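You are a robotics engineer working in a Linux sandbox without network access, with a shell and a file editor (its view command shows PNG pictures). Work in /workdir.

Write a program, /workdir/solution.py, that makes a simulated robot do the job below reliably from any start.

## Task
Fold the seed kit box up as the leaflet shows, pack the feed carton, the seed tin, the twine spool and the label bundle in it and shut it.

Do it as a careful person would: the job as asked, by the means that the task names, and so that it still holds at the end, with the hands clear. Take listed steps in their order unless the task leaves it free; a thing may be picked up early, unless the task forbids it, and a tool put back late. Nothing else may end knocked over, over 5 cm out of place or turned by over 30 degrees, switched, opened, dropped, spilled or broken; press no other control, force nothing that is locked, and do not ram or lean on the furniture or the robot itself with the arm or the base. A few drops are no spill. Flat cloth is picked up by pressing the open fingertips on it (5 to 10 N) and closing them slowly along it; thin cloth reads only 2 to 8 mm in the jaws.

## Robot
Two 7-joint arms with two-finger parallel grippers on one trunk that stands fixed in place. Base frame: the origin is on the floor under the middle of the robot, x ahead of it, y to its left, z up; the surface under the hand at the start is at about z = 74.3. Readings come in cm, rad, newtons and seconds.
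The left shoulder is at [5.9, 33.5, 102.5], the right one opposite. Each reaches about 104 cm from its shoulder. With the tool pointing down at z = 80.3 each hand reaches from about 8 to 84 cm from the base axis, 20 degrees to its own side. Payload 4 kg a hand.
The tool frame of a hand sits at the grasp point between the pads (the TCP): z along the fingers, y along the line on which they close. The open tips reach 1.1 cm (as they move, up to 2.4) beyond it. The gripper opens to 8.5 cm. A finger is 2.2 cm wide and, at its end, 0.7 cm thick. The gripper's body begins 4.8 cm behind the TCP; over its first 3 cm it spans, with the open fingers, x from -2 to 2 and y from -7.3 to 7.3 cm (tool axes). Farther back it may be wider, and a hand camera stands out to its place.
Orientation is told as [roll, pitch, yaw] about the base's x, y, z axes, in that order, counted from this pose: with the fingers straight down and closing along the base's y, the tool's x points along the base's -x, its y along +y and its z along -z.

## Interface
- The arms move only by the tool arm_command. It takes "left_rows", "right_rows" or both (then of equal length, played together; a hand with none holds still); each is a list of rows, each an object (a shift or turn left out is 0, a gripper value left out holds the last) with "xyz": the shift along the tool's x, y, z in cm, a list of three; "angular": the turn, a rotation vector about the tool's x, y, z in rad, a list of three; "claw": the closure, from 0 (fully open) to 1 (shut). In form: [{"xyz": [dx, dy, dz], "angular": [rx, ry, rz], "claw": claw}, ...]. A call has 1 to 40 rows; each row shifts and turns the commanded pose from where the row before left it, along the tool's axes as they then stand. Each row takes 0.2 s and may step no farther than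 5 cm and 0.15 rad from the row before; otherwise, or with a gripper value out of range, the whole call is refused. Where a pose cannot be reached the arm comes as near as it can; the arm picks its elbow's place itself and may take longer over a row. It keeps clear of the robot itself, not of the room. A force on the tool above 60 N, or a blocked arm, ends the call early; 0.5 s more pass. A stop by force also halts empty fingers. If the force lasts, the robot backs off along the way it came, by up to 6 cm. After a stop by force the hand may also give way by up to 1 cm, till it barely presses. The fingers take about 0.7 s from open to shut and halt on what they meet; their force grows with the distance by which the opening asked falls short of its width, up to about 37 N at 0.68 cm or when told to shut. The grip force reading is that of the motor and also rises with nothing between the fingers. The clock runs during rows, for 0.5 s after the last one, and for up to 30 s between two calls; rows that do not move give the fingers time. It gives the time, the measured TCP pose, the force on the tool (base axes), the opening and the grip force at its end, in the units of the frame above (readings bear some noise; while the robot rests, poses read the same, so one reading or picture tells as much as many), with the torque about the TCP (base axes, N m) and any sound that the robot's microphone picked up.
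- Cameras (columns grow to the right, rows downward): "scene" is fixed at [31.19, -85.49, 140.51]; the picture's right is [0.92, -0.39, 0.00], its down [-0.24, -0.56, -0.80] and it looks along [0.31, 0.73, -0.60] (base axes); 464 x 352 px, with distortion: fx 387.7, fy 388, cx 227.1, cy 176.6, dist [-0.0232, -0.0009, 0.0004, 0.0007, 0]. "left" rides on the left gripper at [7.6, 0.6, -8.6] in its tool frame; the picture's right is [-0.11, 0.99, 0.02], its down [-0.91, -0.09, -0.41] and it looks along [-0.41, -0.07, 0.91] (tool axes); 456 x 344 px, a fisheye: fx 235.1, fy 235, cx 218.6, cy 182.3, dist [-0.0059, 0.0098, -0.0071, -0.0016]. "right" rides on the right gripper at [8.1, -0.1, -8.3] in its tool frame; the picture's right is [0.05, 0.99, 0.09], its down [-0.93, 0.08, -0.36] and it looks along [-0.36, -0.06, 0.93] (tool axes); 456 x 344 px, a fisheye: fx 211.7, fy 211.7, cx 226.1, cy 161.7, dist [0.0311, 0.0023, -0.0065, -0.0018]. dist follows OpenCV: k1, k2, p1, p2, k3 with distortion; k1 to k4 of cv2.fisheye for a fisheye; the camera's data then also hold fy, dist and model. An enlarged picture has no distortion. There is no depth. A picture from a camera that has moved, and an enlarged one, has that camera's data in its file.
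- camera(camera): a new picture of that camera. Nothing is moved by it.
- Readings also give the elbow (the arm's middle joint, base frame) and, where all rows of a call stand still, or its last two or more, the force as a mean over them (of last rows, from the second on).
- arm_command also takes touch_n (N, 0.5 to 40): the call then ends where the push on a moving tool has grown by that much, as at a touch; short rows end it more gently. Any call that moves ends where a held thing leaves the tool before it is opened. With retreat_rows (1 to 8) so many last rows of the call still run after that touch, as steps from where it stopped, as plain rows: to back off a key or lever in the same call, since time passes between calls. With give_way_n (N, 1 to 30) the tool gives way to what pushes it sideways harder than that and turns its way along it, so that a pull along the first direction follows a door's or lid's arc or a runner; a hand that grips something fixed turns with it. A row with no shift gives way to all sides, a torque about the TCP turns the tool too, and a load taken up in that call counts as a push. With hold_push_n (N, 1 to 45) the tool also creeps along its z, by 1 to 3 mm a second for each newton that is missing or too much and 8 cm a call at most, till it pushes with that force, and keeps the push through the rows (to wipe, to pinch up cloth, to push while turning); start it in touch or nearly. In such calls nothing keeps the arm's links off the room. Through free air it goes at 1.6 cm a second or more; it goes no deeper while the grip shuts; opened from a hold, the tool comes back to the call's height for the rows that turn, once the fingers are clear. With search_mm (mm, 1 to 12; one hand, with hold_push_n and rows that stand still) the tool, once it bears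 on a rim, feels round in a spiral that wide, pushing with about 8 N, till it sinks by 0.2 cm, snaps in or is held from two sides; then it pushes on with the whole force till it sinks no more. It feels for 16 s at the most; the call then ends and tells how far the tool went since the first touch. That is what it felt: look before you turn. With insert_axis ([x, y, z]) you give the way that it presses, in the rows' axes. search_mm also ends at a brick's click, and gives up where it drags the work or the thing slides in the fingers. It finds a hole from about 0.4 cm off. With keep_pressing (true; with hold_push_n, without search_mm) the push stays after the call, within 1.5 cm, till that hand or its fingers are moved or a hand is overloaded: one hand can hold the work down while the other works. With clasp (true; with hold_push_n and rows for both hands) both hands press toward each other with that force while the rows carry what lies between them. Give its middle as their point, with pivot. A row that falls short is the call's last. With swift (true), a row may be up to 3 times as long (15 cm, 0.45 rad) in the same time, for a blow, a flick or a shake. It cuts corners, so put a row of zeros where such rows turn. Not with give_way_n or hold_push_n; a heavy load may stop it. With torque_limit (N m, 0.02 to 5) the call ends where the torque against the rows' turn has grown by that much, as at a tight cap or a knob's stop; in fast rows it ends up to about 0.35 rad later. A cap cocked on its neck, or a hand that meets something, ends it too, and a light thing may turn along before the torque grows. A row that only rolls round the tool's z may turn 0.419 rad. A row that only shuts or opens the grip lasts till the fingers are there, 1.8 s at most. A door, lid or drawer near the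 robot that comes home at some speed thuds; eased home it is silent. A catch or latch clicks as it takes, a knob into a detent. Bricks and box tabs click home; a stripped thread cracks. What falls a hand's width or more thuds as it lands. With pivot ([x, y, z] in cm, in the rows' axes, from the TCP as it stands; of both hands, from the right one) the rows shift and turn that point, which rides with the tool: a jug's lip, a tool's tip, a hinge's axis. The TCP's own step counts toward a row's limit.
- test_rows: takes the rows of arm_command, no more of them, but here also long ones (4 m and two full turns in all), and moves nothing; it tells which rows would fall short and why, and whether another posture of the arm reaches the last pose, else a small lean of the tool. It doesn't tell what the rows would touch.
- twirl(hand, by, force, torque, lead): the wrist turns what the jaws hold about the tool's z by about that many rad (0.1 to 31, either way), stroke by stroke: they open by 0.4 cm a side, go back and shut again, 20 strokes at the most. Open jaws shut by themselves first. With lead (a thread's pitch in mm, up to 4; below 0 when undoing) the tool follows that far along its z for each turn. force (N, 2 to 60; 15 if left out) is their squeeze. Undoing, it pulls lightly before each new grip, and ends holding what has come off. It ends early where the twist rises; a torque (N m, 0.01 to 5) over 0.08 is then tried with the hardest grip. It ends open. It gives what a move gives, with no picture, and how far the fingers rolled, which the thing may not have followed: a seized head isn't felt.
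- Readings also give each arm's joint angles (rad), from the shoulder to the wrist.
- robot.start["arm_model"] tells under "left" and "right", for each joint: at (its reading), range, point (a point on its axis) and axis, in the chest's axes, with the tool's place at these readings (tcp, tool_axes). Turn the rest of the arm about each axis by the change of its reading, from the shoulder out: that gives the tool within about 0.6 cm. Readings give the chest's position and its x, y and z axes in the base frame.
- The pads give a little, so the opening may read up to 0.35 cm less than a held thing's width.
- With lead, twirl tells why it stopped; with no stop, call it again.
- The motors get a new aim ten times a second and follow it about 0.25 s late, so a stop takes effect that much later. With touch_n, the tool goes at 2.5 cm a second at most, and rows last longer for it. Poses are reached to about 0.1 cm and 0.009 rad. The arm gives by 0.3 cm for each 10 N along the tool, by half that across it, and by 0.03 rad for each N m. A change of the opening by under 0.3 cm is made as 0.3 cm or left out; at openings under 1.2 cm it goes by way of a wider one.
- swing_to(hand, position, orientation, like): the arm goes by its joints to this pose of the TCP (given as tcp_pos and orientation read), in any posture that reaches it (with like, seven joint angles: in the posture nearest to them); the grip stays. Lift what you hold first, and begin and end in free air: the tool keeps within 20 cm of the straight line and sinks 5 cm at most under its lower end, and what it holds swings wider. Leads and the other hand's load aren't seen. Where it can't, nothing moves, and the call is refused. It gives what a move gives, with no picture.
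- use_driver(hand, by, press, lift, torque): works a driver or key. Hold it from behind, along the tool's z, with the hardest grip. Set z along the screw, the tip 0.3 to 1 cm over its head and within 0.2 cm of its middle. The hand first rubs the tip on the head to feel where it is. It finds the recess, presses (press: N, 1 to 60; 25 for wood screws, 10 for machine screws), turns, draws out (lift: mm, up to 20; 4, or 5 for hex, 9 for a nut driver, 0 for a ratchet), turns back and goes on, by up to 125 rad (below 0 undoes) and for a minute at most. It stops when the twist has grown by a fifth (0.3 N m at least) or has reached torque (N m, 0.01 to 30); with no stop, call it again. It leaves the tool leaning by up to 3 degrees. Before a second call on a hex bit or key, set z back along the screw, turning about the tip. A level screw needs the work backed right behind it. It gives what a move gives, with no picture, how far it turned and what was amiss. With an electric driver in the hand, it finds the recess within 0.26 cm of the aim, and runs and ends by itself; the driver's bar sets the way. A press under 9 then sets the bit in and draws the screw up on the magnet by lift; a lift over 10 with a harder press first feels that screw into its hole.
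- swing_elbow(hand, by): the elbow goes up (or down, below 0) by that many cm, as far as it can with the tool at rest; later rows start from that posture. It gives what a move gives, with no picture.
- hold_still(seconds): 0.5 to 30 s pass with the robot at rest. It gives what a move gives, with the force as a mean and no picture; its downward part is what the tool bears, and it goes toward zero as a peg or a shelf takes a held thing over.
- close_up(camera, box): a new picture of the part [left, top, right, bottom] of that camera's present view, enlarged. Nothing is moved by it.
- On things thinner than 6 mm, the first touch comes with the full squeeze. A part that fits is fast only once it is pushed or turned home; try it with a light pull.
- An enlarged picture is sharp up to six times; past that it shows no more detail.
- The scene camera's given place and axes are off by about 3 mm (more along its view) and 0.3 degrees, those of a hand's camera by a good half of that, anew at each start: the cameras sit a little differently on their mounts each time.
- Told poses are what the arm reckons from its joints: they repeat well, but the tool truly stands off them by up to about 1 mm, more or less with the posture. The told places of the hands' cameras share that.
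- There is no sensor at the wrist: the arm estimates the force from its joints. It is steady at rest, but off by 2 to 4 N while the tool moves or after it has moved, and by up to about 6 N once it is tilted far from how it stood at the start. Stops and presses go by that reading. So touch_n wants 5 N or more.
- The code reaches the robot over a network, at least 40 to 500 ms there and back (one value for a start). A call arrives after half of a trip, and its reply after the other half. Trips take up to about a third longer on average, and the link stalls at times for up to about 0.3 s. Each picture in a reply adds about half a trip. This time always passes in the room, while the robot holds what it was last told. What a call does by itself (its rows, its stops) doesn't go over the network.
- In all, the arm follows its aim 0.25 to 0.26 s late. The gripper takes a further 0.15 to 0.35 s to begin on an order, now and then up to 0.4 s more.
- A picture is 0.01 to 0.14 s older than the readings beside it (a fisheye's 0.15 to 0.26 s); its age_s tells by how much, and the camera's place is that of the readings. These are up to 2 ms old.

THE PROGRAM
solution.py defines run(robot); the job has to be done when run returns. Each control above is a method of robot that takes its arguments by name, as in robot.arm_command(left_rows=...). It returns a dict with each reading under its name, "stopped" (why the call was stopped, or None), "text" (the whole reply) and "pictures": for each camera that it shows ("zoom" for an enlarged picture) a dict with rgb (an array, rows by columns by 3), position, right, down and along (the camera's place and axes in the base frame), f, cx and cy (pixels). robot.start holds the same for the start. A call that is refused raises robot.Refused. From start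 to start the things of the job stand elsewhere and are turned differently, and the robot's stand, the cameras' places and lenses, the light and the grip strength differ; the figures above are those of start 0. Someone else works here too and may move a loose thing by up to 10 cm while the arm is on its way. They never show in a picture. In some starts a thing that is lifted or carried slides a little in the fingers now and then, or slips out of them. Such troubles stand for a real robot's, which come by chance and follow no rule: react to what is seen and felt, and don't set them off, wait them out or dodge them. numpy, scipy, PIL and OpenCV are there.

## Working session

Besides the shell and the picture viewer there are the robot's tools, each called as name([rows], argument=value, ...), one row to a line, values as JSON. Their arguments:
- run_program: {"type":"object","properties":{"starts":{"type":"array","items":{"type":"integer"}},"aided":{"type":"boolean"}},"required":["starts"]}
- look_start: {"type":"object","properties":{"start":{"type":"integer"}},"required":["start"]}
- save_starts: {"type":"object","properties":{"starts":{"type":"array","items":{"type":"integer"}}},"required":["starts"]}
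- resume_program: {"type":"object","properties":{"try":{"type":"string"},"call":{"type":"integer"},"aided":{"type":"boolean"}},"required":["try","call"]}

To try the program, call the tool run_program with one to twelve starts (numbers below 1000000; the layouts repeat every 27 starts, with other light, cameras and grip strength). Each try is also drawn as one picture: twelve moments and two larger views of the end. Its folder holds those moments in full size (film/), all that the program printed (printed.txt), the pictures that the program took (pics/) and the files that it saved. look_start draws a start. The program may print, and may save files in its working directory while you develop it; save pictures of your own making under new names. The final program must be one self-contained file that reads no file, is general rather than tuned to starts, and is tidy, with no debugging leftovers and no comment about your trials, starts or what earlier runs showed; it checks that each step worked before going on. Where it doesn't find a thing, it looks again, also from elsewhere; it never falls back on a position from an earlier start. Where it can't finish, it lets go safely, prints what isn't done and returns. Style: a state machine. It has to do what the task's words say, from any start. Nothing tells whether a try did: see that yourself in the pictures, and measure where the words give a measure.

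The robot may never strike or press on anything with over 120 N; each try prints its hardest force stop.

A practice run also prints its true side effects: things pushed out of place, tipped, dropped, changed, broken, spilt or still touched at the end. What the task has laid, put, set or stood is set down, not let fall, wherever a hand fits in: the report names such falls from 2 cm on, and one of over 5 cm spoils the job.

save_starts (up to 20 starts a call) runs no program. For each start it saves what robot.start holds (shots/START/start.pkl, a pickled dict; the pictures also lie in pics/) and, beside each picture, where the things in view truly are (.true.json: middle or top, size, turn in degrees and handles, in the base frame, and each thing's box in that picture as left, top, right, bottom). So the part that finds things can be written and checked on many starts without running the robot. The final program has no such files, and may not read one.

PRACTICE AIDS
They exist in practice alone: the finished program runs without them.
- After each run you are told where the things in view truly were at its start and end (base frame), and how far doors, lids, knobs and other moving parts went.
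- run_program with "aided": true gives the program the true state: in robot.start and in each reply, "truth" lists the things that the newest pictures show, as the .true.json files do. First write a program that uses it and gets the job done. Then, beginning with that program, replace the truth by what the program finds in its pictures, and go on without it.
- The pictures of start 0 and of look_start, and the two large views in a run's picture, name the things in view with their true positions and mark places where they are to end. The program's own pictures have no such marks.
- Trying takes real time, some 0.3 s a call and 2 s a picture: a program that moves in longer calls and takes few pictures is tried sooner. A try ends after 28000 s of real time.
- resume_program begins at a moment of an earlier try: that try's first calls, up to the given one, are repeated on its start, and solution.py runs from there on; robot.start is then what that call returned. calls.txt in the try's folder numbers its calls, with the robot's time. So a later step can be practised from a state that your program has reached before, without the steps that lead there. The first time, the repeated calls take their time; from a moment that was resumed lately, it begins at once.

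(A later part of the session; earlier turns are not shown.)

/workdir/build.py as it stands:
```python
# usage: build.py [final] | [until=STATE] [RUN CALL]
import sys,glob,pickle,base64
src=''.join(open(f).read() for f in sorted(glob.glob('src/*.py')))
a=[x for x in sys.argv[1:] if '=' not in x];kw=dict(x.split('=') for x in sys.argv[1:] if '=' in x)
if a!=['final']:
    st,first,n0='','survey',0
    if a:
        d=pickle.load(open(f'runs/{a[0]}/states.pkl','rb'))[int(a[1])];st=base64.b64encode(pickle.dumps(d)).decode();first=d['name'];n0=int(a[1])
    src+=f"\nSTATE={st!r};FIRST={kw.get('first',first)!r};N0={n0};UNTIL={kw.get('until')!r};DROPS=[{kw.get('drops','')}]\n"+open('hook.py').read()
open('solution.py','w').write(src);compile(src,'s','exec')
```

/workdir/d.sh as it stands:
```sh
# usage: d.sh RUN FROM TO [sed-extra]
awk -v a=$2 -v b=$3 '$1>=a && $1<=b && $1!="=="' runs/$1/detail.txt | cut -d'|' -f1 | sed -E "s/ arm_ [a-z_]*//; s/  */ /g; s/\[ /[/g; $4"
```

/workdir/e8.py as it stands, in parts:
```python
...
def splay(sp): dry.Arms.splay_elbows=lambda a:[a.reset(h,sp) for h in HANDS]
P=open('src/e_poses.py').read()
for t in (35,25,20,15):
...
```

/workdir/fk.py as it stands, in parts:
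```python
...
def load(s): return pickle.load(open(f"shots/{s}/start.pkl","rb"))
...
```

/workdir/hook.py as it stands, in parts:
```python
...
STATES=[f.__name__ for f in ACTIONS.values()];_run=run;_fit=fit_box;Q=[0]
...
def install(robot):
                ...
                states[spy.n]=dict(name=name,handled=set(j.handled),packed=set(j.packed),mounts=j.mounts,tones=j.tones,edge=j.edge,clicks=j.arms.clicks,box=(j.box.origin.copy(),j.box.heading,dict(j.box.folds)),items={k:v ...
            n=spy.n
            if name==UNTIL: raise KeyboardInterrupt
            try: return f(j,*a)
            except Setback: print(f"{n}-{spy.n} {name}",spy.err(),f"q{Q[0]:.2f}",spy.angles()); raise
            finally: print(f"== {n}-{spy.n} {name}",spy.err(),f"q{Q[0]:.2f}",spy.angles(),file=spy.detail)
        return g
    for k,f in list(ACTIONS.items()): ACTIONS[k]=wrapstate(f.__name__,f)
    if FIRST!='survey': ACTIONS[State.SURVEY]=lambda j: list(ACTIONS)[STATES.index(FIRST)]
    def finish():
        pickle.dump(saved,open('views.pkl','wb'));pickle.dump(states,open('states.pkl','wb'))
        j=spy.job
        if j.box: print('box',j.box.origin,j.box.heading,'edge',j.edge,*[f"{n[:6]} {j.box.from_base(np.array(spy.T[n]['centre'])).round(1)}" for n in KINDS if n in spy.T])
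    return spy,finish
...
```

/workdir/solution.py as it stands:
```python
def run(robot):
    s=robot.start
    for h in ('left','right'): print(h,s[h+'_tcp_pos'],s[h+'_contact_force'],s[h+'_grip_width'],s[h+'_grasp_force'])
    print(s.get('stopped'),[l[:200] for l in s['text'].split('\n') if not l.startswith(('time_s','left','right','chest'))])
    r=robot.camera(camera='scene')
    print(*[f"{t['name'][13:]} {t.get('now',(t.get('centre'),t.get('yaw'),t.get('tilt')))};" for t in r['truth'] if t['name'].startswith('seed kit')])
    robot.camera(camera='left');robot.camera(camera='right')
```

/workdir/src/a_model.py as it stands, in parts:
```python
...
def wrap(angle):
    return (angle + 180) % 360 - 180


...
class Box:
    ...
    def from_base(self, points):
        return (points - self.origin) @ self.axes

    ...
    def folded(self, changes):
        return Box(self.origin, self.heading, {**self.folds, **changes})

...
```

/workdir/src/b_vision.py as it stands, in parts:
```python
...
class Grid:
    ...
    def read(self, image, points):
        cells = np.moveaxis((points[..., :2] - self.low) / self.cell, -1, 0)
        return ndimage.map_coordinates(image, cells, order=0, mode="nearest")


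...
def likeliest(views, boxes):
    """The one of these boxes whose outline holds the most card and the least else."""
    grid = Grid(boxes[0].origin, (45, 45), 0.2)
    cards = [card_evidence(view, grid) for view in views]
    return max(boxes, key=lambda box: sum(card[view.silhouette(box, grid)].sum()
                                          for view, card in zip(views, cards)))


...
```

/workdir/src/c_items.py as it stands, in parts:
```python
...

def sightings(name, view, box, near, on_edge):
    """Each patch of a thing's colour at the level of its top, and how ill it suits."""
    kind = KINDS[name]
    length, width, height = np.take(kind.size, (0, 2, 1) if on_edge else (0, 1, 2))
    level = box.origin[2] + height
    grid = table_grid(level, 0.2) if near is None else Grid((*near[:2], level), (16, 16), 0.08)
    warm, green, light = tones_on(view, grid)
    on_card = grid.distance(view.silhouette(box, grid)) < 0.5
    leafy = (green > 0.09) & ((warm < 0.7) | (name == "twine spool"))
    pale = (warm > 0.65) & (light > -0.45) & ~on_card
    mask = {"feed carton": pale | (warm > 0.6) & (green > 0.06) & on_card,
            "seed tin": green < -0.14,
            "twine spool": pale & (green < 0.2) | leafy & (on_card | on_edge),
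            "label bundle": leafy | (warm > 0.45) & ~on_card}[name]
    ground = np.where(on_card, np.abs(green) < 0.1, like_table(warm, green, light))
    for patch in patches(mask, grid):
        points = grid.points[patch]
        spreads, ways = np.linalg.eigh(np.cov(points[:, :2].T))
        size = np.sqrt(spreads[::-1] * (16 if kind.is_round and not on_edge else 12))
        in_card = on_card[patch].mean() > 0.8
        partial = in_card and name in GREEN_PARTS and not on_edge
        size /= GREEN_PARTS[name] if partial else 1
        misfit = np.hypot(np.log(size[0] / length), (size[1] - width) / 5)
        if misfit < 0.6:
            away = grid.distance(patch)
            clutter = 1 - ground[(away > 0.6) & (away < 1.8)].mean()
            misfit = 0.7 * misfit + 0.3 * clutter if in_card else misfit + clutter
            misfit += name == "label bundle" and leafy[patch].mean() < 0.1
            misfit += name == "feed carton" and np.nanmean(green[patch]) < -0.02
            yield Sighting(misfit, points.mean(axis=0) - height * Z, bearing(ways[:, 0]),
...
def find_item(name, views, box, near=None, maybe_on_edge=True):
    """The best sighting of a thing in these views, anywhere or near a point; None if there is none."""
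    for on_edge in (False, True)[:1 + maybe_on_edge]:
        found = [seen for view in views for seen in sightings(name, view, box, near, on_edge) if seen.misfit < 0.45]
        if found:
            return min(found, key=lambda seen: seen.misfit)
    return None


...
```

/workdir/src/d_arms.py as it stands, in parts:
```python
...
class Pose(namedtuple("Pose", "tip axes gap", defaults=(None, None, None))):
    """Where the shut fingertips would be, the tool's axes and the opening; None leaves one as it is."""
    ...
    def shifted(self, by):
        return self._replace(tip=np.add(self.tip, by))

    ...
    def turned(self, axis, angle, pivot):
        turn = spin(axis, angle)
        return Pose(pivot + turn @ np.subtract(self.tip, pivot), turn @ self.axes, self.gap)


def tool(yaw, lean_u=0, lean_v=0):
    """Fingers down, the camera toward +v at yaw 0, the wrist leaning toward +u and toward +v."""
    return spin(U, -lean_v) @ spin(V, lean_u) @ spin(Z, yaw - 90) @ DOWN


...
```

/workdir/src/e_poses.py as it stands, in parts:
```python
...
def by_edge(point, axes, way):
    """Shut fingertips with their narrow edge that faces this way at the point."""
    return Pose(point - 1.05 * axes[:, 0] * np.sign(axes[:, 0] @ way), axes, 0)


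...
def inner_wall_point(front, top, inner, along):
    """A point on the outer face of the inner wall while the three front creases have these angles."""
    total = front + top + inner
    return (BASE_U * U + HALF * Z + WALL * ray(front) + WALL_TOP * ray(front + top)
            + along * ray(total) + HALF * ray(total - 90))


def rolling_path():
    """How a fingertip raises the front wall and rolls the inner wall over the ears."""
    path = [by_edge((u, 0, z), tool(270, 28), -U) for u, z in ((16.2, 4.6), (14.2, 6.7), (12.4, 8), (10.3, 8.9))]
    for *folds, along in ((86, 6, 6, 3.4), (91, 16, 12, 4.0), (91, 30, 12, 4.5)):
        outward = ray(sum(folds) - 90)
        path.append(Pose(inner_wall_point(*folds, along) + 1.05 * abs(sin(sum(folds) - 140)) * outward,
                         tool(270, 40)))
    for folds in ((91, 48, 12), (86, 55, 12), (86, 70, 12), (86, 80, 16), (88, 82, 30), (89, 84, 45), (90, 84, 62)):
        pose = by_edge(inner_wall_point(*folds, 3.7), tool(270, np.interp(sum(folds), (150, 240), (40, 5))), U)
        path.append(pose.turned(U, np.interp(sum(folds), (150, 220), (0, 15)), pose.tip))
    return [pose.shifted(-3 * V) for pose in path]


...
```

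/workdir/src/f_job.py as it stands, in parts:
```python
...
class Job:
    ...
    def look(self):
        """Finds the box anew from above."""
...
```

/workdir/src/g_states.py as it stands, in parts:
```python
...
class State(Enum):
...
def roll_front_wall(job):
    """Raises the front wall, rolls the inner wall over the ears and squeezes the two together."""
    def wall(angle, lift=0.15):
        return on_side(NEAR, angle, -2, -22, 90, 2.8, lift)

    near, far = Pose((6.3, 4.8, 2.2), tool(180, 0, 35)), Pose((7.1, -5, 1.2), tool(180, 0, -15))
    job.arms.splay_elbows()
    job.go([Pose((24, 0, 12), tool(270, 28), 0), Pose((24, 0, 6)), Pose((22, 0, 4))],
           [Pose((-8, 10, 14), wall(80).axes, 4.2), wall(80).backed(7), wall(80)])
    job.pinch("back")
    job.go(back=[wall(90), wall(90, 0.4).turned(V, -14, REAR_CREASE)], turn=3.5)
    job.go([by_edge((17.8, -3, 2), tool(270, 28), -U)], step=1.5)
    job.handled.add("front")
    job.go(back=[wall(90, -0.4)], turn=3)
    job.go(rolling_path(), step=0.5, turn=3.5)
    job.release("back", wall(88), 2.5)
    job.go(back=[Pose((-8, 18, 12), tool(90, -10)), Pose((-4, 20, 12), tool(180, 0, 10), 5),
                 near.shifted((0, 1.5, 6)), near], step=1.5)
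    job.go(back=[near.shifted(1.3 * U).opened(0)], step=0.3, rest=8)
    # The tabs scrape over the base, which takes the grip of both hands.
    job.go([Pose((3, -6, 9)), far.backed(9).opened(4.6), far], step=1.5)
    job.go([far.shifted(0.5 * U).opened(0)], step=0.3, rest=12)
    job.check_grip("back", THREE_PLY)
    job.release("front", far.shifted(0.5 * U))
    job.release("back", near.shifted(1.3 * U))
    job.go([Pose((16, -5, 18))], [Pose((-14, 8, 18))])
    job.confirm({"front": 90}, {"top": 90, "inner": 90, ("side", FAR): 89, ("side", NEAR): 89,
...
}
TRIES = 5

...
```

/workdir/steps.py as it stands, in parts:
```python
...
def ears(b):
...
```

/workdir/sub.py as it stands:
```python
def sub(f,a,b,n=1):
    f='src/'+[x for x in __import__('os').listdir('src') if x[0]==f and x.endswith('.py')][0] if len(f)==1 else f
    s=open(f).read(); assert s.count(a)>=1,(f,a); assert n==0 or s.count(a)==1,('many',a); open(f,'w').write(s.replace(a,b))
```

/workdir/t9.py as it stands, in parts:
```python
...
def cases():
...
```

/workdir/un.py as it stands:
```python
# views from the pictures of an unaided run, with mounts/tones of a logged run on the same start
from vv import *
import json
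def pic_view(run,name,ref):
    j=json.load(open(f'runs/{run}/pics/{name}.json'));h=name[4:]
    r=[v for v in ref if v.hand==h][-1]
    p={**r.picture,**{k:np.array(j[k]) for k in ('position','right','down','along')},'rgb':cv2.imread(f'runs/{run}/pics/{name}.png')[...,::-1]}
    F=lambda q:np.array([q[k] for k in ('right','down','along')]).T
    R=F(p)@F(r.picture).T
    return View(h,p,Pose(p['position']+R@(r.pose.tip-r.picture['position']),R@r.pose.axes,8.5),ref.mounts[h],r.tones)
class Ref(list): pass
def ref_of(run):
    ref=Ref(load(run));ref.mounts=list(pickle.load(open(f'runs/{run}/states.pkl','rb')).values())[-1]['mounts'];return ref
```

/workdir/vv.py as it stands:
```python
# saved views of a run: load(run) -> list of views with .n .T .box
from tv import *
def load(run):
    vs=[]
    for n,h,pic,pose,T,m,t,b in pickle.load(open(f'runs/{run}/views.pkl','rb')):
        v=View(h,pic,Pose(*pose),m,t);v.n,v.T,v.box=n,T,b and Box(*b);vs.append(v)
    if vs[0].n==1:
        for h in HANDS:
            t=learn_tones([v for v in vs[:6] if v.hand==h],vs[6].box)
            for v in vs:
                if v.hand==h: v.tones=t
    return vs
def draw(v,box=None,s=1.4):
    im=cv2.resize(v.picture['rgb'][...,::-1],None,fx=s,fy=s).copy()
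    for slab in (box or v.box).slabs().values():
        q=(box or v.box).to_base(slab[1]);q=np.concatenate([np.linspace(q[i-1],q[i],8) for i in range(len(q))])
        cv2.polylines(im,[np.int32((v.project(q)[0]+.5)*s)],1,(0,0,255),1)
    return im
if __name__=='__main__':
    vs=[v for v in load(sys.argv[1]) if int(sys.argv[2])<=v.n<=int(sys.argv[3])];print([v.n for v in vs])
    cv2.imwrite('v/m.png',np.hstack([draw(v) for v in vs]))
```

View /workdir/v/m.png

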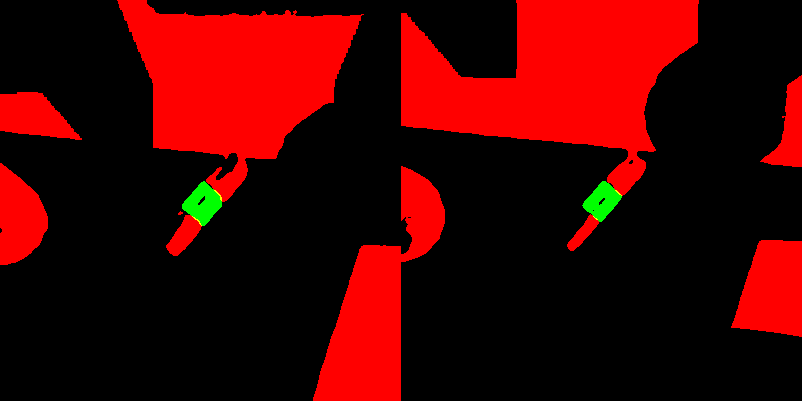

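```bash
cd /workdir && python3 - <<'E'
from sub import sub
sub('c','''def sightings(name, view, box, near, on_edge):
    """Each patch of a thing's colour at the level of its top, and how ill it suits."""
''','''def sightings(name, view, box, near, on_edge=False, vivid_only=False):
    """Each patch of a thing's colour at the level of its top, and how ill it suits."""
''')
sub('c','''    leafy = (green > 0.09) & ((warm < 0.7) | (name == "twine spool"))
    pale = (warm > 0.65) & (light > -0.45) & ~on_card
    mask = {"feed carton": pale | (warm > 0.6) & (green > 0.06) & on_card,
            "seed tin": green < -0.14,
            "twine spool": pale & (green < 0.2) | leafy & (on_card | on_edge),
            "label bundle": leafy | (warm > 0.45) & ~on_card}[name]
''','''    blends = on_card | vivid_only
    leafy = (green > 0.09) & ((warm < 0.7) | (name == "twine spool"))
    pale = (warm > 0.65) & (light > -0.45) & ~blends
    mask = {"feed carton": pale | (warm > 0.6) & (green > 0.06) & blends,
            "seed tin": green < -0.14,
            "twine spool": pale & (green < 0.2) | leafy & (blends | on_edge),
            "label bundle": leafy | (warm > 0.45) & ~blends}[name]
''')
sub('c','''        partial = in_card and name in GREEN_PARTS and not on_edge
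''','''        partial = (in_card or vivid_only) and name in GREEN_PARTS and not on_edge
''')
sub('c','''    for on_edge in (False, True)[:1 + maybe_on_edge]:
        found = [seen for view in views for seen in sightings(name, view, box, near, on_edge) if seen.misfit < 0.45]
''','''    manners = [{}]
    if maybe_on_edge:
        manners.append({"on_edge": True})
    if near is not None:
        manners.append({"vivid_only": True})      # its pale parts may merge with the floor or a neighbour
    for manner in manners:
        found = [seen for view in views for seen in sightings(name, view, box, near, **manner) if seen.misfit < 0.45]
''')
sub('e',open('src/e_poses.py').read().split('def rolling_path():')[1].split('    return [pose.shifted(-3')[0].join(['def rolling_path():','']),
'''def rolling_path(bent):
    """How a fingertip raises the front wall, straight or already bent, and rolls the inner wall over the ears."""
    if bent:
        path = []
        raising = (0, 52, 22, 2.6), (25, 52, 22, 2.6), (45, 52, 22, 2.8), (65, 60, 24, 3.3), (80, 66, 24, 4.0)
        rolling = (86, 74, 22),
    else:
        path = [by_edge((u, 0, z), tool(270, 28), -U) for u, z in ((16.2, 4.6), (14.2, 6.7), (12.4, 8), (10.3, 8.9))]
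        raising = (86, 6, 6, 3.4), (91, 16, 12, 4.0), (91, 30, 12, 4.5)
        rolling = (91, 48, 12), (86, 55, 12), (86, 70, 12), (86, 80, 16)
    for *folds, along in raising:
        outward = ray(sum(folds) - 90)
        path.append(Pose(inner_wall_point(*folds, along) + 1.05 * abs(sin(sum(folds) - 140)) * outward,
                         tool(270, 40)))
    # Only friction keeps the wall under the fingertip, so the inner wall must not get steep.
    for folds in (*rolling, (88, 82, 30), (89, 84, 45), (90, 84, 54)):
        pose = by_edge(inner_wall_point(*folds, 3.7), tool(270, np.interp(sum(folds), (150, 240), (40, 5))), U)
        path.append(pose.turned(U, np.interp(sum(folds), (150, 220), (0, 15)), pose.tip))
''')
sub('g','''    near, far = Pose((6.3, 4.8, 2.2), tool(180, 0, 35)), Pose((7.1, -5, 1.2), tool(180, 0, -15))
''','''    near, far = Pose((6.3, 4.8, 2.2), tool(180, 0, 35)), Pose((7.1, -5, 1.2), tool(180, 0, -15))
    shapes = [job.box.folded({"front": front, "top": top, "inner": inner})
              for front in (0, 20, 35, 50) for top, inner in ((0, 0), (52, 22))]
    bent = "front" in job.handled and likeliest(job.views, shapes).folds["top"] > 0
''')
sub('g','rolling_path()','rolling_path(bent)')
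E
cat > t13.py <<'E'
from t9 import *
from un import *
import warnings;warnings.simplefilter('ignore')
ref=ref_of('066_start2987');box=ref[8].box
for n,near in (('079_right',(47,-36.2)),('089_right',(40.2,-39.4))):
    print(find_item('label bundle',[pic_view('065_start2987',n,ref)],box,np.array(near)))
R={};fp=tot=0
for run,v,n,low,aim in cases():
    t=v.T[n];c=np.array(t['centre'])
    if (abs(v.box.from_base(c)[:2])<9).all() or t['tilt']>10: continue
    f=[s for s in sightings(n,v,v.box,aim,vivid_only=True) if s.misfit<.45]
    if not f: R.setdefault((n,low),[]).append((np.nan,)*4)
    else:
        s=min(f,key=lambda s:s.misfit);e=np.linalg.norm(s.foot[:2]-c[:2]);a=0 if n[:2] in('se','tw') else abs(wrap(2*(s.across-t['yaw']-90))/2)
        R.setdefault((n,low),[]).append((e,a,s.width-t['size'][1],s.misfit))
    for o in KINDS:
        if o==n: continue
        tot+=1
        for s in sightings(o,v,v.box,aim,vivid_only=True):
            if s.misfit<.45 and np.linalg.norm(s.foot[:2]-v.T[o]['centre'][:2])>2.5: fp+=1;print('false',run,v.n,o,low,s.foot,round(s.misfit,2))
for k,r in sorted(R.items()): r=np.array(r);print(k,len(r),'none',np.isnan(r[:,0]).sum(),'mean',np.nanmean(r,0),'max',np.nanmax(r,0),'minw',np.nanmin(r[:,2]).round(2))
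print(fp,tot)
E
python3 t13.py; python3 - <<'E'
import pickle
S=pickle.load(open('/workdir/runs/066_start1897/states.pkl','rb'));print([(n,d['name']) for n,d in S.items()])
E
```

```text
None
None
false 052_start39 230 label bundle True [ 58.3  -47.36  74.87] 0.41
('feed carton', np.False_) 56 none 5 mean [0.13 0.73 0.12 0.08] max [0.78 8.63 0.29 0.25] minw -0.18
('feed carton', np.True_) 41 none 1 mean [0.28 1.74 0.02 0.16] max [ 0.99 26.94  0.23  0.34] minw -0.76
('label bundle', np.False_) 72 none 71 mean [0.1  0.13 0.05 0.45] max [0.1  0.13 0.05 0.45] minw 0.05
('label bundle', np.True_) 54 none 54 mean [nan nan nan nan] max [nan nan nan nan] minw nan
('seed tin', np.False_) 48 none 0 mean [0.11 0.   0.16 0.08] max [0.24 0.   0.28 0.42] minw -0.0
('seed tin', np.True_) 34 none 0 mean [0.22 0.   0.06 0.13] max [0.45 0.   0.26 0.3 ] minw -0.16
('twine spool', np.False_) 61 none 61 mean [nan nan nan nan] max [nan nan nan nan] minw nan
('twine spool', np.True_) 45 none 45 mean [nan nan nan nan] max [nan nan nan nan] minw nan
1 1233
[(15, 'make_room'), (37, 'make_room'), (54, 'slide'), (68, 'fold_far_side'), (86, 'fold_near_side'), (110, 'fold_front_ears'), (133, 'fold_back_ears'), (156, 'roll_front_wall'), (182, 'latch')]
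```

```bash
cd /workdir && python3 - <<'E'
from sub import sub
sub('c','ground = np.where(on_card, np.abs','ground = np.where(blends, np.abs')
E
python3 t13.py
```

```text
Sighting(misfit=np.float64(0.35047025976325913), foot=array([ 40.45, -39.19,  73.98]), across=np.float64(-120.76060562307735), length=np.float64(10.1), width=np.float64(2.0500000000000003), on_edge=False)
Sighting(misfit=np.float64(0.3349370535226154), foot=array([ 40.26, -39.34,  73.98]), across=np.float64(-130.37163641571368), length=np.float64(10.1), width=np.float64(2.0500000000000003), on_edge=False)
false 052_start35 18 twine spool True [ 66.84 -22.99  73.88] 0.39
false 052_start39 230 label bundle True [ 58.3  -47.36  74.87] 0.41
false 057_start32 276 twine spool True [ 61.01 -36.91  74.81] 0.33
false 058_start18 233 twine spool True [ 51.9  -38.45  74.91] 0.42
false 064_start127 325 twine spool False [ 41.66 -54.36  74.21] 0.29
('feed carton', np.False_) 56 none 1 mean [0.22 2.15 0.08 0.08] max [ 1.44 26.25  0.29  0.28] minw -0.61
('feed carton', np.True_) 41 none 0 mean [0.31 2.94 0.01 0.15] max [ 1.82 50.93  0.23  0.42] minw -0.76
('label bundle', np.False_) 72 none 0 mean [0.1  1.1  0.13 0.27] max [0.27 5.97 0.35 0.43] minw 0.05
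('label bundle', np.True_) 54 none 12 mean [0.12 1.36 0.12 0.36] max [0.24 3.67 0.25 0.44] minw 0.05
('seed tin', np.False_) 48 none 0 mean [0.11 0.   0.16 0.08] max [0.24 0.   0.28 0.42] minw -0.0
('seed tin', np.True_) 34 none 0 mean [0.22 0.   0.06 0.11] max [0.45 0.   0.26 0.2 ] minw -0.16
('twine spool', np.False_) 61 none 0 mean [0.09 0.   0.21 0.14] max [0.24 0.   0.55 0.36] minw -0.15
('twine spool', np.True_) 45 none 1 mean [0.14 0.   0.22 0.16] max [1.14 0.   0.55 0.41] minw -0.15
5 1233
```

```bash
cd /workdir && cp src/c_items.py /tmp/c.py && python3 - <<'E'
from sub import sub
sub('c','''            misfit = 0.7 * misfit + 0.3 * clutter if in_card''','''            LOG.append((name,vivid_only,in_card,*size,misfit,clutter))
            misfit = 0.7 * misfit + 0.3 * clutter if in_card''')
sub('c','def tones_on','LOG=[]\ndef tones_on')
E
python3 - <<'E'
from t9 import *
import warnings;warnings.simplefilter('ignore')
for run,v,n,low,aim in cases():
    if n=='label bundle' and not low: list(sightings(n,v,v.box,aim,vivid_only=True))
for c in (0,1):
    a=np.array([l[3:] for l in LOG if l[2]==c and l[5]<.4]);print(c,len(a));print(np.percentile(a,[2,50,98],axis=0))
E
cp /tmp/c.py src/c_items.py
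```

```text
0 72
[[7.2  2.05 0.2  0.  ]
 [7.99 2.24 0.25 0.  ]
 [8.44 2.38 0.34 0.15]]
1 41
[[7.23 1.82 0.18 0.  ]
 [7.97 2.04 0.24 0.  ]
 [8.5  2.22 0.33 0.09]]
```

```bash
cd /workdir && python3 - <<'E'
from sub import sub
sub('c','"label bundle": (0.38, 1)','"label bundle": (0.3, 1)')
E
python3 t13.py; python3 t9.py 2>/dev/null | tail -22
python3 - <<'E'
s=open('hook.py').read()
s=s.replace("ACTIONS[State.SURVEY]=lambda j: list(ACTIONS)[STATES.index(FIRST)]","ACTIONS[State.SURVEY]=lambda j: (exec(PRE),list(ACTIONS)[STATES.index(FIRST)])[1]")
open('hook.py','w').write(s)
s=open('build.py').read().replace(";N0={n0};",";N0={n0};PRE={kw.get('pre','')!r};");open('build.py','w').write(s)
E
python3 build.py 066_start1897 156 until=raise_back_wall "pre=j.handled.add('front');j.look()" && sed -i 's/^TRIES = 5/TRIES = 2/' solution.py && python3 - <<'E'
s=open('/workdir/solution.py').read()
a="    job.go(rolling_path(bent), step=0.5, turn=3.5)\n"
s=s.replace(a,"    print(likeliest(job.views, shapes).folds['front'],bent)\n    for p in rolling_path(bent): job.go([p], step=0.5, turn=3.5)\n")
open('/workdir/solution.py','w').write(s)
E
grep -E "swing_elbow" runs/065_start1897/calls.txt | tail -8 | tr '\n' ';'
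```

```text
Sighting(misfit=np.float64(0.1507563349388908), foot=array([ 40.45, -39.19,  73.98]), across=np.float64(-120.76060562307735), length=np.float64(10.1), width=np.float64(2.0500000000000003), on_edge=False)
Sighting(misfit=np.float64(0.10596721561846197), foot=array([ 40.26, -39.34,  73.98]), across=np.float64(-130.37163641571368), length=np.float64(10.1), width=np.float64(2.0500000000000003), on_edge=False)
false 052_start35 18 twine spool True [ 66.84 -22.99  73.88] 0.39
false 057_start32 276 twine spool True [ 61.01 -36.91  74.81] 0.33
false 058_start18 233 twine spool True [ 51.9  -38.45  74.91] 0.42
false 064_start127 325 twine spool False [ 41.66 -54.36  74.21] 0.29
('feed carton', np.False_) 56 none 1 mean [0.22 2.15 0.08 0.08] max [ 1.44 26.25  0.29  0.28] minw -0.61
('feed carton', np.True_) 41 none 0 mean [0.31 2.94 0.01 0.15] max [ 1.82 50.93  0.23  0.42] minw -0.76
('label bundle', np.False_) 72 none 0 mean [0.1  1.1  0.13 0.1 ] max [0.27 5.97 0.35 0.24] minw 0.05
('label bundle', np.True_) 54 none 0 mean [0.17 1.55 0.14 0.2 ] max [ 2.36 12.53  0.25  0.29] minw 0.05
('seed tin', np.False_) 48 none 0 mean [0.11 0.   0.16 0.08] max [0.24 0.   0.28 0.42] minw -0.0
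('seed tin', np.True_) 34 none 0 mean [0.22 0.   0.06 0.11] max [0.45 0.   0.26 0.2 ] minw -0.16
('twine spool', np.False_) 61 none 0 mean [0.09 0.   0.21 0.14] max [0.24 0.   0.55 0.36] minw -0.15
('twine spool', np.True_) 45 none 1 mean [0.14 0.   0.22 0.16] max [1.14 0.   0.55 0.41] minw -0.15
4 1233
none 056_start32 307 feed carton True False 60
056_start32 324 feed carton False False [ 0.97 10.97  1.42  0.37]
none 056_start32 326 feed carton True False 59
056_start32 430 seed tin True True [1.46 0.   1.08 0.33]
056_start32 455 seed tin True True [1.38 0.   1.07 0.33]
057_start32 318 seed tin False False [ 0.27  0.   -2.82  0.24]
057_start32 320 seed tin True False [ 1.15  0.   -3.01  0.34]
058_start15 262 twine spool True False [ 1.15  0.   -0.04  0.07]
058_start18 294 label bundle True False [ 2.36 12.53  0.15  0.29]
059_start32 272 feed carton False True [0.34 8.25 0.15 0.05]
('feed carton', 'box') 42 mean [0.14 0.94 0.41 0.08] max [0.5  8.25 0.59 0.14] minw 0.15
('feed carton', 'hov') 58 mean [0.16 2.44 0.21 0.09] max [ 0.98 80.8   1.42  0.43] minw -0.07
('feed carton', 'low') 43 mean [0.2  0.54 0.12 0.18] max [0.42 1.39 0.51 0.32] minw -0.03
('label bundle', 'box') 41 mean [0.1  0.93 0.13 0.04] max [0.28 2.88 0.35 0.09] minw 0.05
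('label bundle', 'hov') 72 mean [0.13 0.31 0.21 0.09] max [0.38 0.96 0.51 0.33] minw 0.04
('label bundle', 'low') 54 mean [0.27 0.58 0.15 0.28] max [ 2.36 12.53  0.29  0.37] minw -0.0
('seed tin', 'box') 43 mean [0.12 0.   0.32 0.11] max [0.43 0.   0.82 0.2 ] minw 0.08
('seed tin', 'hov') 50 mean [0.11 0.   0.1  0.08] max [0.27 0.   0.28 0.42] minw -2.82
('seed tin', 'low') 38 mean [0.31 0.   0.03 0.15] max [1.46 0.   1.08 0.34] minw -3.01
('twine spool', 'box') 47 mean [0.12 0.   0.09 0.1 ] max [0.48 0.   0.55 0.25] minw -2.99
('twine spool', 'hov') 61 mean [ 0.09  0.   -0.02  0.05] max [0.24 0.   0.12 0.14] minw -0.11
('twine spool', 'low') 49 mean [ 0.17  0.   -0.05  0.11] max [1.15 0.   0.15 0.28] minw -0.16
173 517.7 s swing_elbow;174 518.9 s swing_elbow;202 613.7 s swing_elbow;203 614.9 s swing_elbow;231 710.5 s swing_elbow;232 711.7 s swing_elbow;260 808.2 s swing_elbow;261 809.4 s swing_elbow;
```

resume_program(try="065_start1897", call=203, aided=true)

```text
start 1897: the program ran to its end; ended at 737 s after 49 calls; force stops 0; side effects: none; picture: runs/068_start1897/film.png
truly, at the start (base frame, cm): seed kit box middle [51.8, -6.9, 73.6], turned 20.0 degrees; feed carton middle [70.8, -41.9, 74.5], turned -141.0 degrees; seed kit box inside top [51.7, -6.7, 73.8], turned 20.0 degrees; seed tin middle [41.6, -32.0, 74.5], turned 163.0 degrees; twine spool middle [49.4, 34.9, 74.5], turned 5.0 degrees; label bundle middle [66.7, 26.6, 74.3], turned -37.0 degrees; seed kit box left front ear middle [43.9, -21.2, 73.6], turned to -0.0 degrees (shut 90.0, open 0.0); seed kit box wall top middle [56.5, -19.9, 73.6], turned to -0.0 degrees (shut 90.0, open 0.0); seed kit box front wall middle [55.5, -17.1, 73.6], turned to -0.0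 degrees (shut 90.0, open 0.0); seed kit box inner wall middle [57.5, -22.6, 73.6], turned to -0.0 degrees (shut 90.0, open 0.0); seed kit box right lid wing middle [55.0, 17.1, 73.6], turned to 0.0 degrees (shut 90.0, open 0.0); seed kit box left side middle [40.2, -11.1, 73.6], turned to 0.0 degrees (shut 90.0, open 0.0); seed kit box lid middle [44.6, 12.9, 73.6], turned to -0.0 degrees (shut 90.0, open 0.0); seed kit box right back ear middle [59.7, 7.4, 73.6], turned to 0.0 degrees (shut 90.0, open 0.0); seed kit box back wall middle [48.1, 3.3, 73.6], turned to -0.0 degrees (shut 90.0, open 0.0); seed kit box lid flap middle [41.2, 22.2, 73.6], turned to 0.0 degrees (shut 90.0, open 0.0)
truly, at the end (base frame, cm): seed kit box middle [52.3, -5.3, 73.6], turned -1.0 degrees; feed carton middle [70.8, -41.9, 74.5], turned -141.0 degrees; seed kit box inside top [52.3, -5.2, 73.8], turned -1.0 degrees; seed tin middle [41.6, -32.0, 74.5], turned 163.0 degrees; twine spool middle [49.3, 36.4, 74.5], turned 5.0 degrees; label bundle middle [69.7, 29.3, 74.3], turned -37.0 degrees; seed kit box wall top middle [52.3, -13.2, 78.9], turned to 87.9 degrees (shut 90.0, open 0.0); seed kit box inner wall middle [52.3, -12.8, 76.3], turned to 91.3 degrees (shut 90.0, open 0.0); seed kit box front wall middle [52.3, -13.5, 76.3], turned to 89.5 degrees (shut 90.0, open 0.0); seed kit box right front ear middle [59.0, -13.2, 76.3], turned to 89.6 degrees (shut 90.0, open 0.0); seed kit box left front ear middle [45.5, -13.1, 76.3], turned to 89.6 degrees (shut 90.0, open 0.0); seed kit box right side middle [62.0, -5.4, 76.3], turned to 89.1 degrees (shut 90.0, open 0.0); seed kit box left side middle [42.6, -5.2, 76.3], turned to 89.1 degrees (shut 90.0, open 0.0); seed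 kit box lid middle [52.5, 15.8, 73.6], turned to 0.0 degrees (shut 90.0, open 0.0); seed kit box lid flap middle [52.6, 25.6, 73.6], turned to 0.6 degrees (shut 90.0, open 0.0); seed kit box right back ear middle [59.2, 2.5, 76.3], turned to 89.1 degrees (shut 90.0, open 0.0)
truly, parts that move: seed kit box left front ear turns from 90 (shut) to 0 (open) degrees: -0 at the start, -0 to 91.8 on the way, 89.6 at the end; seed kit box wall top turns from 90 (shut) to 0 (open) degrees: -0 at the start, -0 to 90.9 on the way, 87.9 at the end; seed kit box front wall turns from 90 (shut) to 0 (open) degrees: -0 at the start, -0 to 90.5 on the way, 89.5 at the end; seed kit box inner wall turns from 90 (shut) to 0 (open) degrees: -0 at the start, -0 to 103 on the way, 91.3 at the end; seed kit box right lid wing turns from 90 (shut) to 0 (open) degrees: 0 at the start, 0 to 0 on the way, 0 at the end; seed kit box left side turns from 90 (shut) to 0 (open) degrees: 0 at the start, 0 to 90.7 on the way, 89.1 at the end; seed kit box lid turns from 90 (shut) to 0 (open) degrees: -0 at the start, -0 to -0 on the way, 0 at the end; seed kit box right back ear turns from 90 (shut) to 0 (open) degrees: 0 at the start, 0 to 89.5 on the way, 89.1 at the end
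20 True
  TEXT 182 roll_front_wall:1256 stopped in row 7 (left hand): the held thing left the tool; the commanded pose is now the measured one
box [52.26 -5.39 73.42] -90.2294935700374 edge [ 0.  36.7] feed c [ 36.4 -18.7   1.1] seed t [26.7 10.6  1.1] twine  [-41.8   3.1   1.1] label  [-34.8 -17.3   0.9]
```

```bash
cd /workdir; bash d.sh 068_start1897 165 200 's/Lbe.. Rbe..//; s/Lw. Rw.//; s/ g[0-9]+//g' | grep -v swin | cut -c1-170 | head -26
```

```text
165:1244 l [-1.9 10.1 2.9] F[-2 0 1] w4.2 r [22. -0. 4.] F[0 1 1] w0.0 err [0.14 -0.17] -0.2 t0 Ls77 Rs86 Lfe83 Rfe83  F25 T47 I21 Lw1 
166:1246 l [-1.9 10.1 3. ] F[-2 0 2] w0.28 r [22. -0. 4.] F[0 1 1] w0.0 err [0.14 -0.07] -0.2 t0 Ls80 Rs86 Lfe83 Rfe83  F25 T47 I21 Lw1 
167:1247 l [-2.9 9.7 4.7] F[2 -1 1] w0.28 r [22. -0. 4.] F[0 1 0] w0.0 err [-0.26 -0.07] -0.2 t14 Ls89 Rs86 Lfe83 Rfe83  F25 T47 I21 B11 Lw1 
168:1248 l [-2.9 9.7 4.7] F[1 -1 2] w0.28 r [18.8 -3.1 1.4] F[-2 0 1] w0.0 err [-0.26 -0.07] -0.2 t14 Ls90 Rs86 Lfe83 Rfe83  F25 T47 I21 B11 Lw1 
169:1250 l [-1.9 9.6 3. ] F[0 2 12] w0.28 r [18.8 -3.1 1.5] F[-1 1 1] w0.0 err [0.14 -0.17] -0.2 t0 Ls89 Rs86 Lfe83 Rfe83  F25 T47 I21 Lw1 
170:1252 l [-1.8 9.6 3. ] F[-2 2 12] w0.28 r [15.6 -3. 2.9] F[-1 0 0] w0.0 err [0.14 -0.17] -0.2 t0 Ls89 Rs85 Lfe83 Rfe83  F25 T47 I21 Lw1 
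171:1252 l [-1.8 9.6 3. ] F[-2 1 9] w0.28 r [13.5 -3.1 5.7] F[-2 1 -1] w0.0 err [0.14 -0.17] -0.2 t0 Ls89 Rs85 Lfe84 Rfe83  F30 T48 I21 Lw1 
172:1252 l [-1.8 9.5 3. ] F[0 -1 6] w0.28 r [10.9 -3. 7.3] F[-1 1 0] w0.0 err [0.13 -0.27] -0.2 t0 Ls89 Rs85 Lfe86 Rfe83  F44 T56 I22 Lw1 
173:1252 l [-1.9 9.5 2.9] F[0 1 9] w0.32 r [7.3 -3.1 7.5] F[1 1 0] w0.0 err [0.03 -0.27] 0.8 t0 Ls90 Rs84 Lfe87 Rfe84  F58 T67 I26 Lw1 
174:1252 l [-1.9 9.5 2.9] F[0 2 10] w0.32 r [4.7 -3.1 7.1] F[1 -1 2] w0.0 err [0.03 -0.27] 0.8 t0 Ls90 Rs84 Lfe88 Rfe90  F69 T73 I28 Lw1 
175:1252 l [-1.8 9.5 2.9] F[-1 1 8] w0.28 r [3.3 -3. 6.1] F[0 1 2] w0.0 err [0.03 -0.27] -0.2 t0 Ls90 Rs88 Lfe89 Rfe100  F77 T75 I30 Lw1 
176:1252 l [-1.8 9.5 2.9] F[0 -1 7] w0.32 r [3.1 -3.1 5. ] F[-1 1 6] w0.0 err [0.03 -0.27] -0.2 t0 Ls90 Rs90 Lfe92 Rfe90  F79 T76 I40 Lw1 
177:1252 l [-1.8 9.4 2.9] F[0 0 7] w0.32 r [3.2 -3.1 4.2] F[-4 2 10] w0.0 err [0.13 -0.27] -0.2 t0 Ls91 Rs90 Lfe92 Rfe89  F81 T62 I63 Lw1 
178:1252 l [-1.8 9.5 2.9] F[2 1 8] w0.28 r [3.5 -3.1 3.4] F[-5 1 7] w0.0 err [0.13 -0.27] -0.2 t0 Ls90 Rs90 Lfe89 Rfe89  F84 T55 I78 Lw1 
179:1253 l [-1.8 9.5 2.9] F[0 1 -2] w2.48 r [3.9 -3.1 3.1] F[-2 0 4] w0.0 err [0.53 -0.28] -0.2 t0 Ls90 Rs90 Lfe89 Rfe89  F85 T68 I67 Lw1 
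180:1253 l [-4.9 10. 10.5] F[0 0 0] w2.48 r [3.9 -3. 3.1] F[-1 0 4] w0.0 err [0.63 -0.28] -1.2 t0 Ls90 Rs90 Lfe89 Rfe89  F85 T70 I65 Lw1 
181:1254 l [6.5 4.8 2.4] F[1 0 2] w5.28 r [3.9 -3.1 3. ] F[-1 1 1] w0.0 err [-0.48 -1.07] -8.2 t0 Ls89 Rs89 Lfe90 Rfe90  F89 T91 I63 Lw1 
182:1256 l [7.7 4.8 2.1] F[0 1 1] w0.96 r [3.9 -3.1 3. ] F[-1 1 1] w0.0 err [-0.07 -0.27] -0.2 t0 Ls89 Rs89 Lfe90 Rfe90  F90 T77 I103 Lw1 STOP 
183:1256 l [7.6 4.8 2.2] F[1 0 -1] w0.96 r [3.9 -3.1 3. ] F[-1 1 1] w0.0 err [-0.17 -0.37] -0.2 t0 Ls89 Rs89 Lfe90 Rfe90  F90 T77 I103 Lw1 
184:1258 l [7.6 4.8 2.2] F[1 -1 -1] w0.96 r [7.1 -5. 1.1] F[0 0 0] w4.64 err [-0.27 -0.27] -0.2 t0 Ls89 Rs89 Lfe90 Rfe90  F90 T77 I103 Lw1 
185:1259 l [7.6 4.8 2.2] F[1 1 -2] w0.92 r [7.6 -5. 1.1] F[-2 -1 0] w0.92 err [-0.27 -0.27] -0.2 t0 Ls89 Rs89 Lfe90 Rfe90  F90 T78 I103 Lw1 
186:1261 l [7.6 4.8 2.2] F[1 0 -1] w0.96 r [7.6 -5. 1.1] F[-2 0 0] w3.0 err [-0.27 -0.27] -0.2 t0 Ls89 Rs89 Lfe90 Rfe90  F90 T77 I103 Lw1 
187:1261 l [7.6 4.8 2.2] F[1 0 -2] w0.96 r [7.5 -7.1 9. ] F[0 0 0] w3.0 err [-0.27 -0.27] -0.2 t0 Ls89 Rs89 Lfe90 Rfe90  F90 T77 I103 Lw1 
188:1262 l [7.6 4.8 2.2] F[-1 1 0] w3.0 r [7.6 -7.1 8.9] F[0 0 0] w3.0 err [-0.17 -0.27] -0.2 t0 Ls89 Rs89 Lfe90 Rfe90  F90 T78 I101 Lw1 
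189:1262 l [7.6 9.4 8.8] F[1 -1 -1] w3.0 r [7.6 -7.1 8.9] F[0 0 0] w3.0 err [-0.17 -0.27] -0.2 t0 Ls89 Rs89 Lfe90 Rfe90  F90 T78 I101 Lw1 
190:1263 l [-14. 8. 18.] F[1 1 -1] w3.0 r [16. -5. 17.9] F[0 0 0] w3.0 err [-0.17 -0.27] -0.2 t0 Ls89 Rs89 Lfe90 Rfe90  F90 T78 I101 Lw1 
```

```bash
cd /workdir && python3 - <<'E'
from sub import sub
sub('e','''        raising = (0, 52, 22, 2.6), (25, 52, 22, 2.6), (45, 52, 22, 2.8), (65, 60, 24, 3.3), (80, 66, 24, 4.0)
        rolling = (86, 74, 22),
''','''        raising = ((0, 48, 21, 2.4), (25, 48, 21, 1.8), (45, 50, 21, 1.2), (68, 52, 21, 1), (91, 54, 21, 1.2),
                   (93, 54, 21, 3))
        rolling = ((88, 66, 21),)
''')
sub('g','Pose((6.3, 4.8, 2.2), tool(180, 0, 35))','Pose((6.55, 4.8, 2.2), tool(180, 0, 35))')
sub('g','tool(180, 0, 10), 5),','tool(180, 0, 10), 5.5),')
sub('g','near.shifted(1.3 * U)','near.shifted(1.05 * U)',0)
E
cat > bt.sh <<'X'
python3 build.py 066_start1897 156 until=raise_back_wall "pre=j.handled.add('front');j.look()" && sed -i 's/^TRIES = 5/TRIES = 2/' solution.py && python3 - <<'E'
s=open('/workdir/solution.py').read()
a="    job.go(rolling_path(bent), step=0.5, turn=3.5)\n"
s=s.replace(a,"    print(likeliest(job.views, shapes).folds['front'],bent)\n    for p in rolling_path(bent): job.go([p], step=0.5, turn=3.5)\n")
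open('/workdir/solution.py','w').write(s)
E
X
bash bt.sh
```

```text
(no output)
```

resume_program(try="065_start1897", call=203, aided=true)

```text
start 1897: the program ran to its end; ended at 737 s after 50 calls; force stops 0; side effects: none; picture: runs/069_start1897/film.png
truly, at the start (base frame, cm): seed kit box middle [51.8, -6.9, 73.6], turned 20.0 degrees; feed carton middle [70.8, -41.9, 74.5], turned -141.0 degrees; seed kit box inside top [51.7, -6.7, 73.8], turned 20.0 degrees; seed tin middle [41.6, -32.0, 74.5], turned 163.0 degrees; twine spool middle [49.4, 34.9, 74.5], turned 5.0 degrees; label bundle middle [66.7, 26.6, 74.3], turned -37.0 degrees; seed kit box left front ear middle [43.9, -21.2, 73.6], turned to -0.0 degrees (shut 90.0, open 0.0); seed kit box wall top middle [56.5, -19.9, 73.6], turned to -0.0 degrees (shut 90.0, open 0.0); seed kit box front wall middle [55.5, -17.1, 73.6], turned to -0.0 degrees (shut 90.0, open 0.0); seed kit box inner wall middle [57.5, -22.6, 73.6], turned to -0.0 degrees (shut 90.0, open 0.0); seed kit box right lid wing middle [55.0, 17.1, 73.6], turned to 0.0 degrees (shut 90.0, open 0.0); seed kit box left side middle [40.2, -11.1, 73.6], turned to 0.0 degrees (shut 90.0, open 0.0); seed kit box lid middle [44.6, 12.9, 73.6], turned to -0.0 degrees (shut 90.0, open 0.0); seed kit box right back ear middle [59.7, 7.4, 73.6], turned to 0.0 degrees (shut 90.0, open 0.0); seed kit box back wall middle [48.1, 3.3, 73.6], turned to -0.0 degrees (shut 90.0, open 0.0); seed kit box lid flap middle [41.2, 22.2, 73.6], turned to 0.0 degrees (shut 90.0, open 0.0)
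truly, at the end (base frame, cm): seed kit box middle [52.4, -5.3, 73.6], turned -1.0 degrees; feed carton middle [70.8, -41.9, 74.5], turned -141.0 degrees; seed kit box inside top [52.4, -5.2, 73.8], turned -1.0 degrees; seed tin middle [41.6, -32.0, 74.5], turned 163.0 degrees; twine spool middle [49.3, 36.4, 74.5], turned 5.0 degrees; label bundle middle [69.7, 29.3, 74.3], turned -37.0 degrees; seed kit box wall top middle [52.3, -13.2, 78.9], turned to 87.4 degrees (shut 90.0, open 0.0); seed kit box inner wall middle [52.3, -12.8, 76.3], turned to 91.8 degrees (shut 90.0, open 0.0); seed kit box front wall middle [52.3, -13.5, 76.3], turned to 89.5 degrees (shut 90.0, open 0.0); seed kit box left front ear middle [45.6, -13.1, 76.3], turned to 89.6 degrees (shut 90.0, open 0.0); seed kit box right front ear middle [59.1, -13.3, 76.3], turned to 89.6 degrees (shut 90.0, open 0.0); seed kit box left side middle [42.7, -5.2, 76.3], turned to 89.1 degrees (shut 90.0, open 0.0); seed kit box right side middle [62.1, -5.5, 76.3], turned to 89.1 degrees (shut 90.0, open 0.0); seed kit box lid middle [52.7, 15.8, 73.6], turned to 0.0 degrees (shut 90.0, open 0.0); seed kit box lid flap middle [52.8, 25.6, 73.6], turned to 0.6 degrees (shut 90.0, open 0.0); seed kit box left back ear middle [45.8, 2.6, 76.3], turned to 89.4 degrees (shut 90.0, open 0.0)
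truly, parts that move: seed kit box left front ear turns from 90 (shut) to 0 (open) degrees: -0 at the start, -0 to 90.5 on the way, 89.6 at the end; seed kit box wall top turns from 90 (shut) to 0 (open) degrees: -0 at the start, -0 to 87.4 on the way, 87.4 at the end; seed kit box front wall turns from 90 (shut) to 0 (open) degrees: -0 at the start, -0 to 90.5 on the way, 89.5 at the end; seed kit box inner wall turns from 90 (shut) to 0 (open) degrees: -0 at the start, -0 to 108.9 on the way, 91.8 at the end; seed kit box right lid wing turns from 90 (shut) to 0 (open) degrees: 0 at the start, 0 to 0 on the way, 0 at the end; seed kit box left side turns from 90 (shut) to 0 (open) degrees: 0 at the start, 0 to 89.9 on the way, 89.1 at the end; seed kit box lid turns from 90 (shut) to 0 (open) degrees: -0 at the start, -0 to -0 on the way, 0 at the end; seed kit box right back ear turns from 90 (shut) to 0 (open) degrees: 0 at the start, 0 to 89.4 on the way, 89.3 at the end
20 True
  TEXT 183 roll_front_wall:1257 stopped in row 5 (left hand): the held thing left the tool; the commanded pose is now the measured one
box [52.34 -5.4  73.42] -90.3823508938855 edge [ 0.  36.7] feed c [ 36.4 -18.7   1.1] seed t [26.7 10.6  1.1] twine  [-41.8   3.3   1.1] label  [-34.8 -17.1   0.9]
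```

```bash
cd /workdir && bash d.sh 069_start1897 170 187 's/Lbe.. Rbe..//; s/Lw.//; s/ g[0-9]+//g' | grep -v swin | cut -c1-170
```

```text
170:1253 l [-2. 9.6 3. ] F[-3 3 13] w0.28 r [15.8 -3.1 2.6] F[-2 1 0] w0.0 err [0.04 -0.18] -0.2 t0 Ls90 Rs85 Lfe83 Rfe83  F25 T47 I21  
171:1253 l [-2. 9.7 3. ] F[-3 2 11] w0.28 r [13.8 -3. 5. ] F[-1 2 -1] w0.0 err [0.14 -0.19] -0.2 t0 Ls89 Rs85 Lfe84 Rfe83  F29 T48 I21  
172:1253 l [-2. 9.6 2.9] F[-3 0 9] w0.28 r [11.7 -3. 6. ] F[1 1 -1] w0.0 err [0.14 -0.19] -0.2 t0 Ls90 Rs85 Lfe86 Rfe83  F43 T56 I22  
173:1253 l [-2. 9.6 2.9] F[-3 1 10] w0.28 r [9.1 -3. 6.5] F[2 1 3] w0.0 err [0.04 -0.18] -0.2 t0 Ls90 Rs84 Lfe88 Rfe85  F62 T63 I23  
174:1253 l [-2. 9.6 2.9] F[-1 1 9] w0.28 r [6.4 -3. 6.9] F[0 1 2] w0.0 err [0.04 -0.18] -0.2 t0 Ls89 Rs84 Lfe89 Rfe88  F79 T67 I24  
175:1253 l [-2. 9.6 2.9] F[-2 1 8] w0.28 r [4.4 -3. 7.2] F[-1 1 2] w0.0 err [0.04 -0.18] -0.2 t0 Ls90 Rs84 Lfe89 Rfe87  F75 T69 I27  
176:1253 l [-2. 9.6 2.9] F[-1 2 9] w0.28 r [3.1 -3.1 6.9] F[1 1 1] w0.0 err [0.04 -0.18] -0.2 t0 Ls89 Rs84 Lfe89 Rfe90  F76 T69 I29  
177:1253 l [-2. 9.6 2.9] F[0 0 7] w0.28 r [3. -3.1 5.2] F[-1 1 7] w0.0 err [0.04 -0.18] -0.2 t0 Ls90 Rs90 Lfe90 Rfe90  F77 T75 I39  
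178:1253 l [-1.9 9.6 2.8] F[0 0 8] w0.28 r [3.1 -3. 4.3] F[-4 2 10] w0.0 err [0.14 -0.19] -0.2 t0 Ls90 Rs90 Lfe89 Rfe89  F79 T58 I66  
179:1253 l [-1.9 9.6 2.8] F[0 -1 5] w0.28 r [3.3 -3. 3.7] F[-6 3 10] w0.0 err [0.14 -0.19] -0.2 t0 Ls90 Rs90 Lfe89 Rfe89  F82 T45 I85  
180:1254 l [-1.9 9.5 2.8] F[0 1 0] w2.48 r [3.7 -3.1 3.3] F[-2 1 4] w0.0 err [0.54 -0.29] -0.2 t0 Ls90 Rs90 Lfe89 Rfe89  F83 T55 I78  
181:1254 l [-5.1 10. 10.4] F[0 -1 -1] w2.48 r [3.7 -3.1 3.3] F[-1 1 4] w0.0 err [0.64 -0.29] -0.2 t0 Ls90 Rs90 Lfe89 Rfe89  F83 T57 I76  
182:1255 l [6.6 4.8 2.1] F[0 0 1] w5.48 r [3.8 -3. 3.2] F[-1 1 2] w0.0 err [0.64 -0.39] -1.2 t0 Ls89 Rs89 Lfe89 Rfe89  F85 T69 I64  
183:1257 l [7.6 5. 2.2] F[0 -1 1] w2.04 r [3.8 -3. 3.1] F[-1 0 1] w0.0 err [0.34 -0.29] -0.2 t0 Ls89 Rs89 Lfe90 Rfe90  F89 T84 I80  STOP 
184:1257 l [7.7 4.8 2.3] F[-1 0 4] w0.92 r [3.9 -3. 3.1] F[0 1 0] w0.0 err [-0.17 -0.48] -0.2 t0 Ls88 Rs88 Lfe90 Rfe90  F90 T72 I109  
185:1259 l [7.7 4.8 2.3] F[2 0 3] w0.92 r [7.1 -4.9 1.2] F[0 0 0] w4.6 err [-0.17 -0.48] -0.2 t0 Ls88 Rs88 Lfe90 Rfe90  F90 T72 I109  
186:1260 l [7.6 4.8 2.3] F[0 0 3] w0.92 r [7.6 -5. 1.2] F[-1 -1 1] w0.92 err [-0.27 -0.48] -0.2 t0 Ls88 Rs88 Lfe90 Rfe90  F90 T71 I109  
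187:1262 l [7.7 4.8 2.3] F[0 -2 1] w0.92 r [7.6 -5. 1.2] F[-2 -1 0] w3.0 err [-0.17 -0.48] -0.2 t0 Ls88 Rs88 Lfe90 Rfe90  F90 T71 I109  
```

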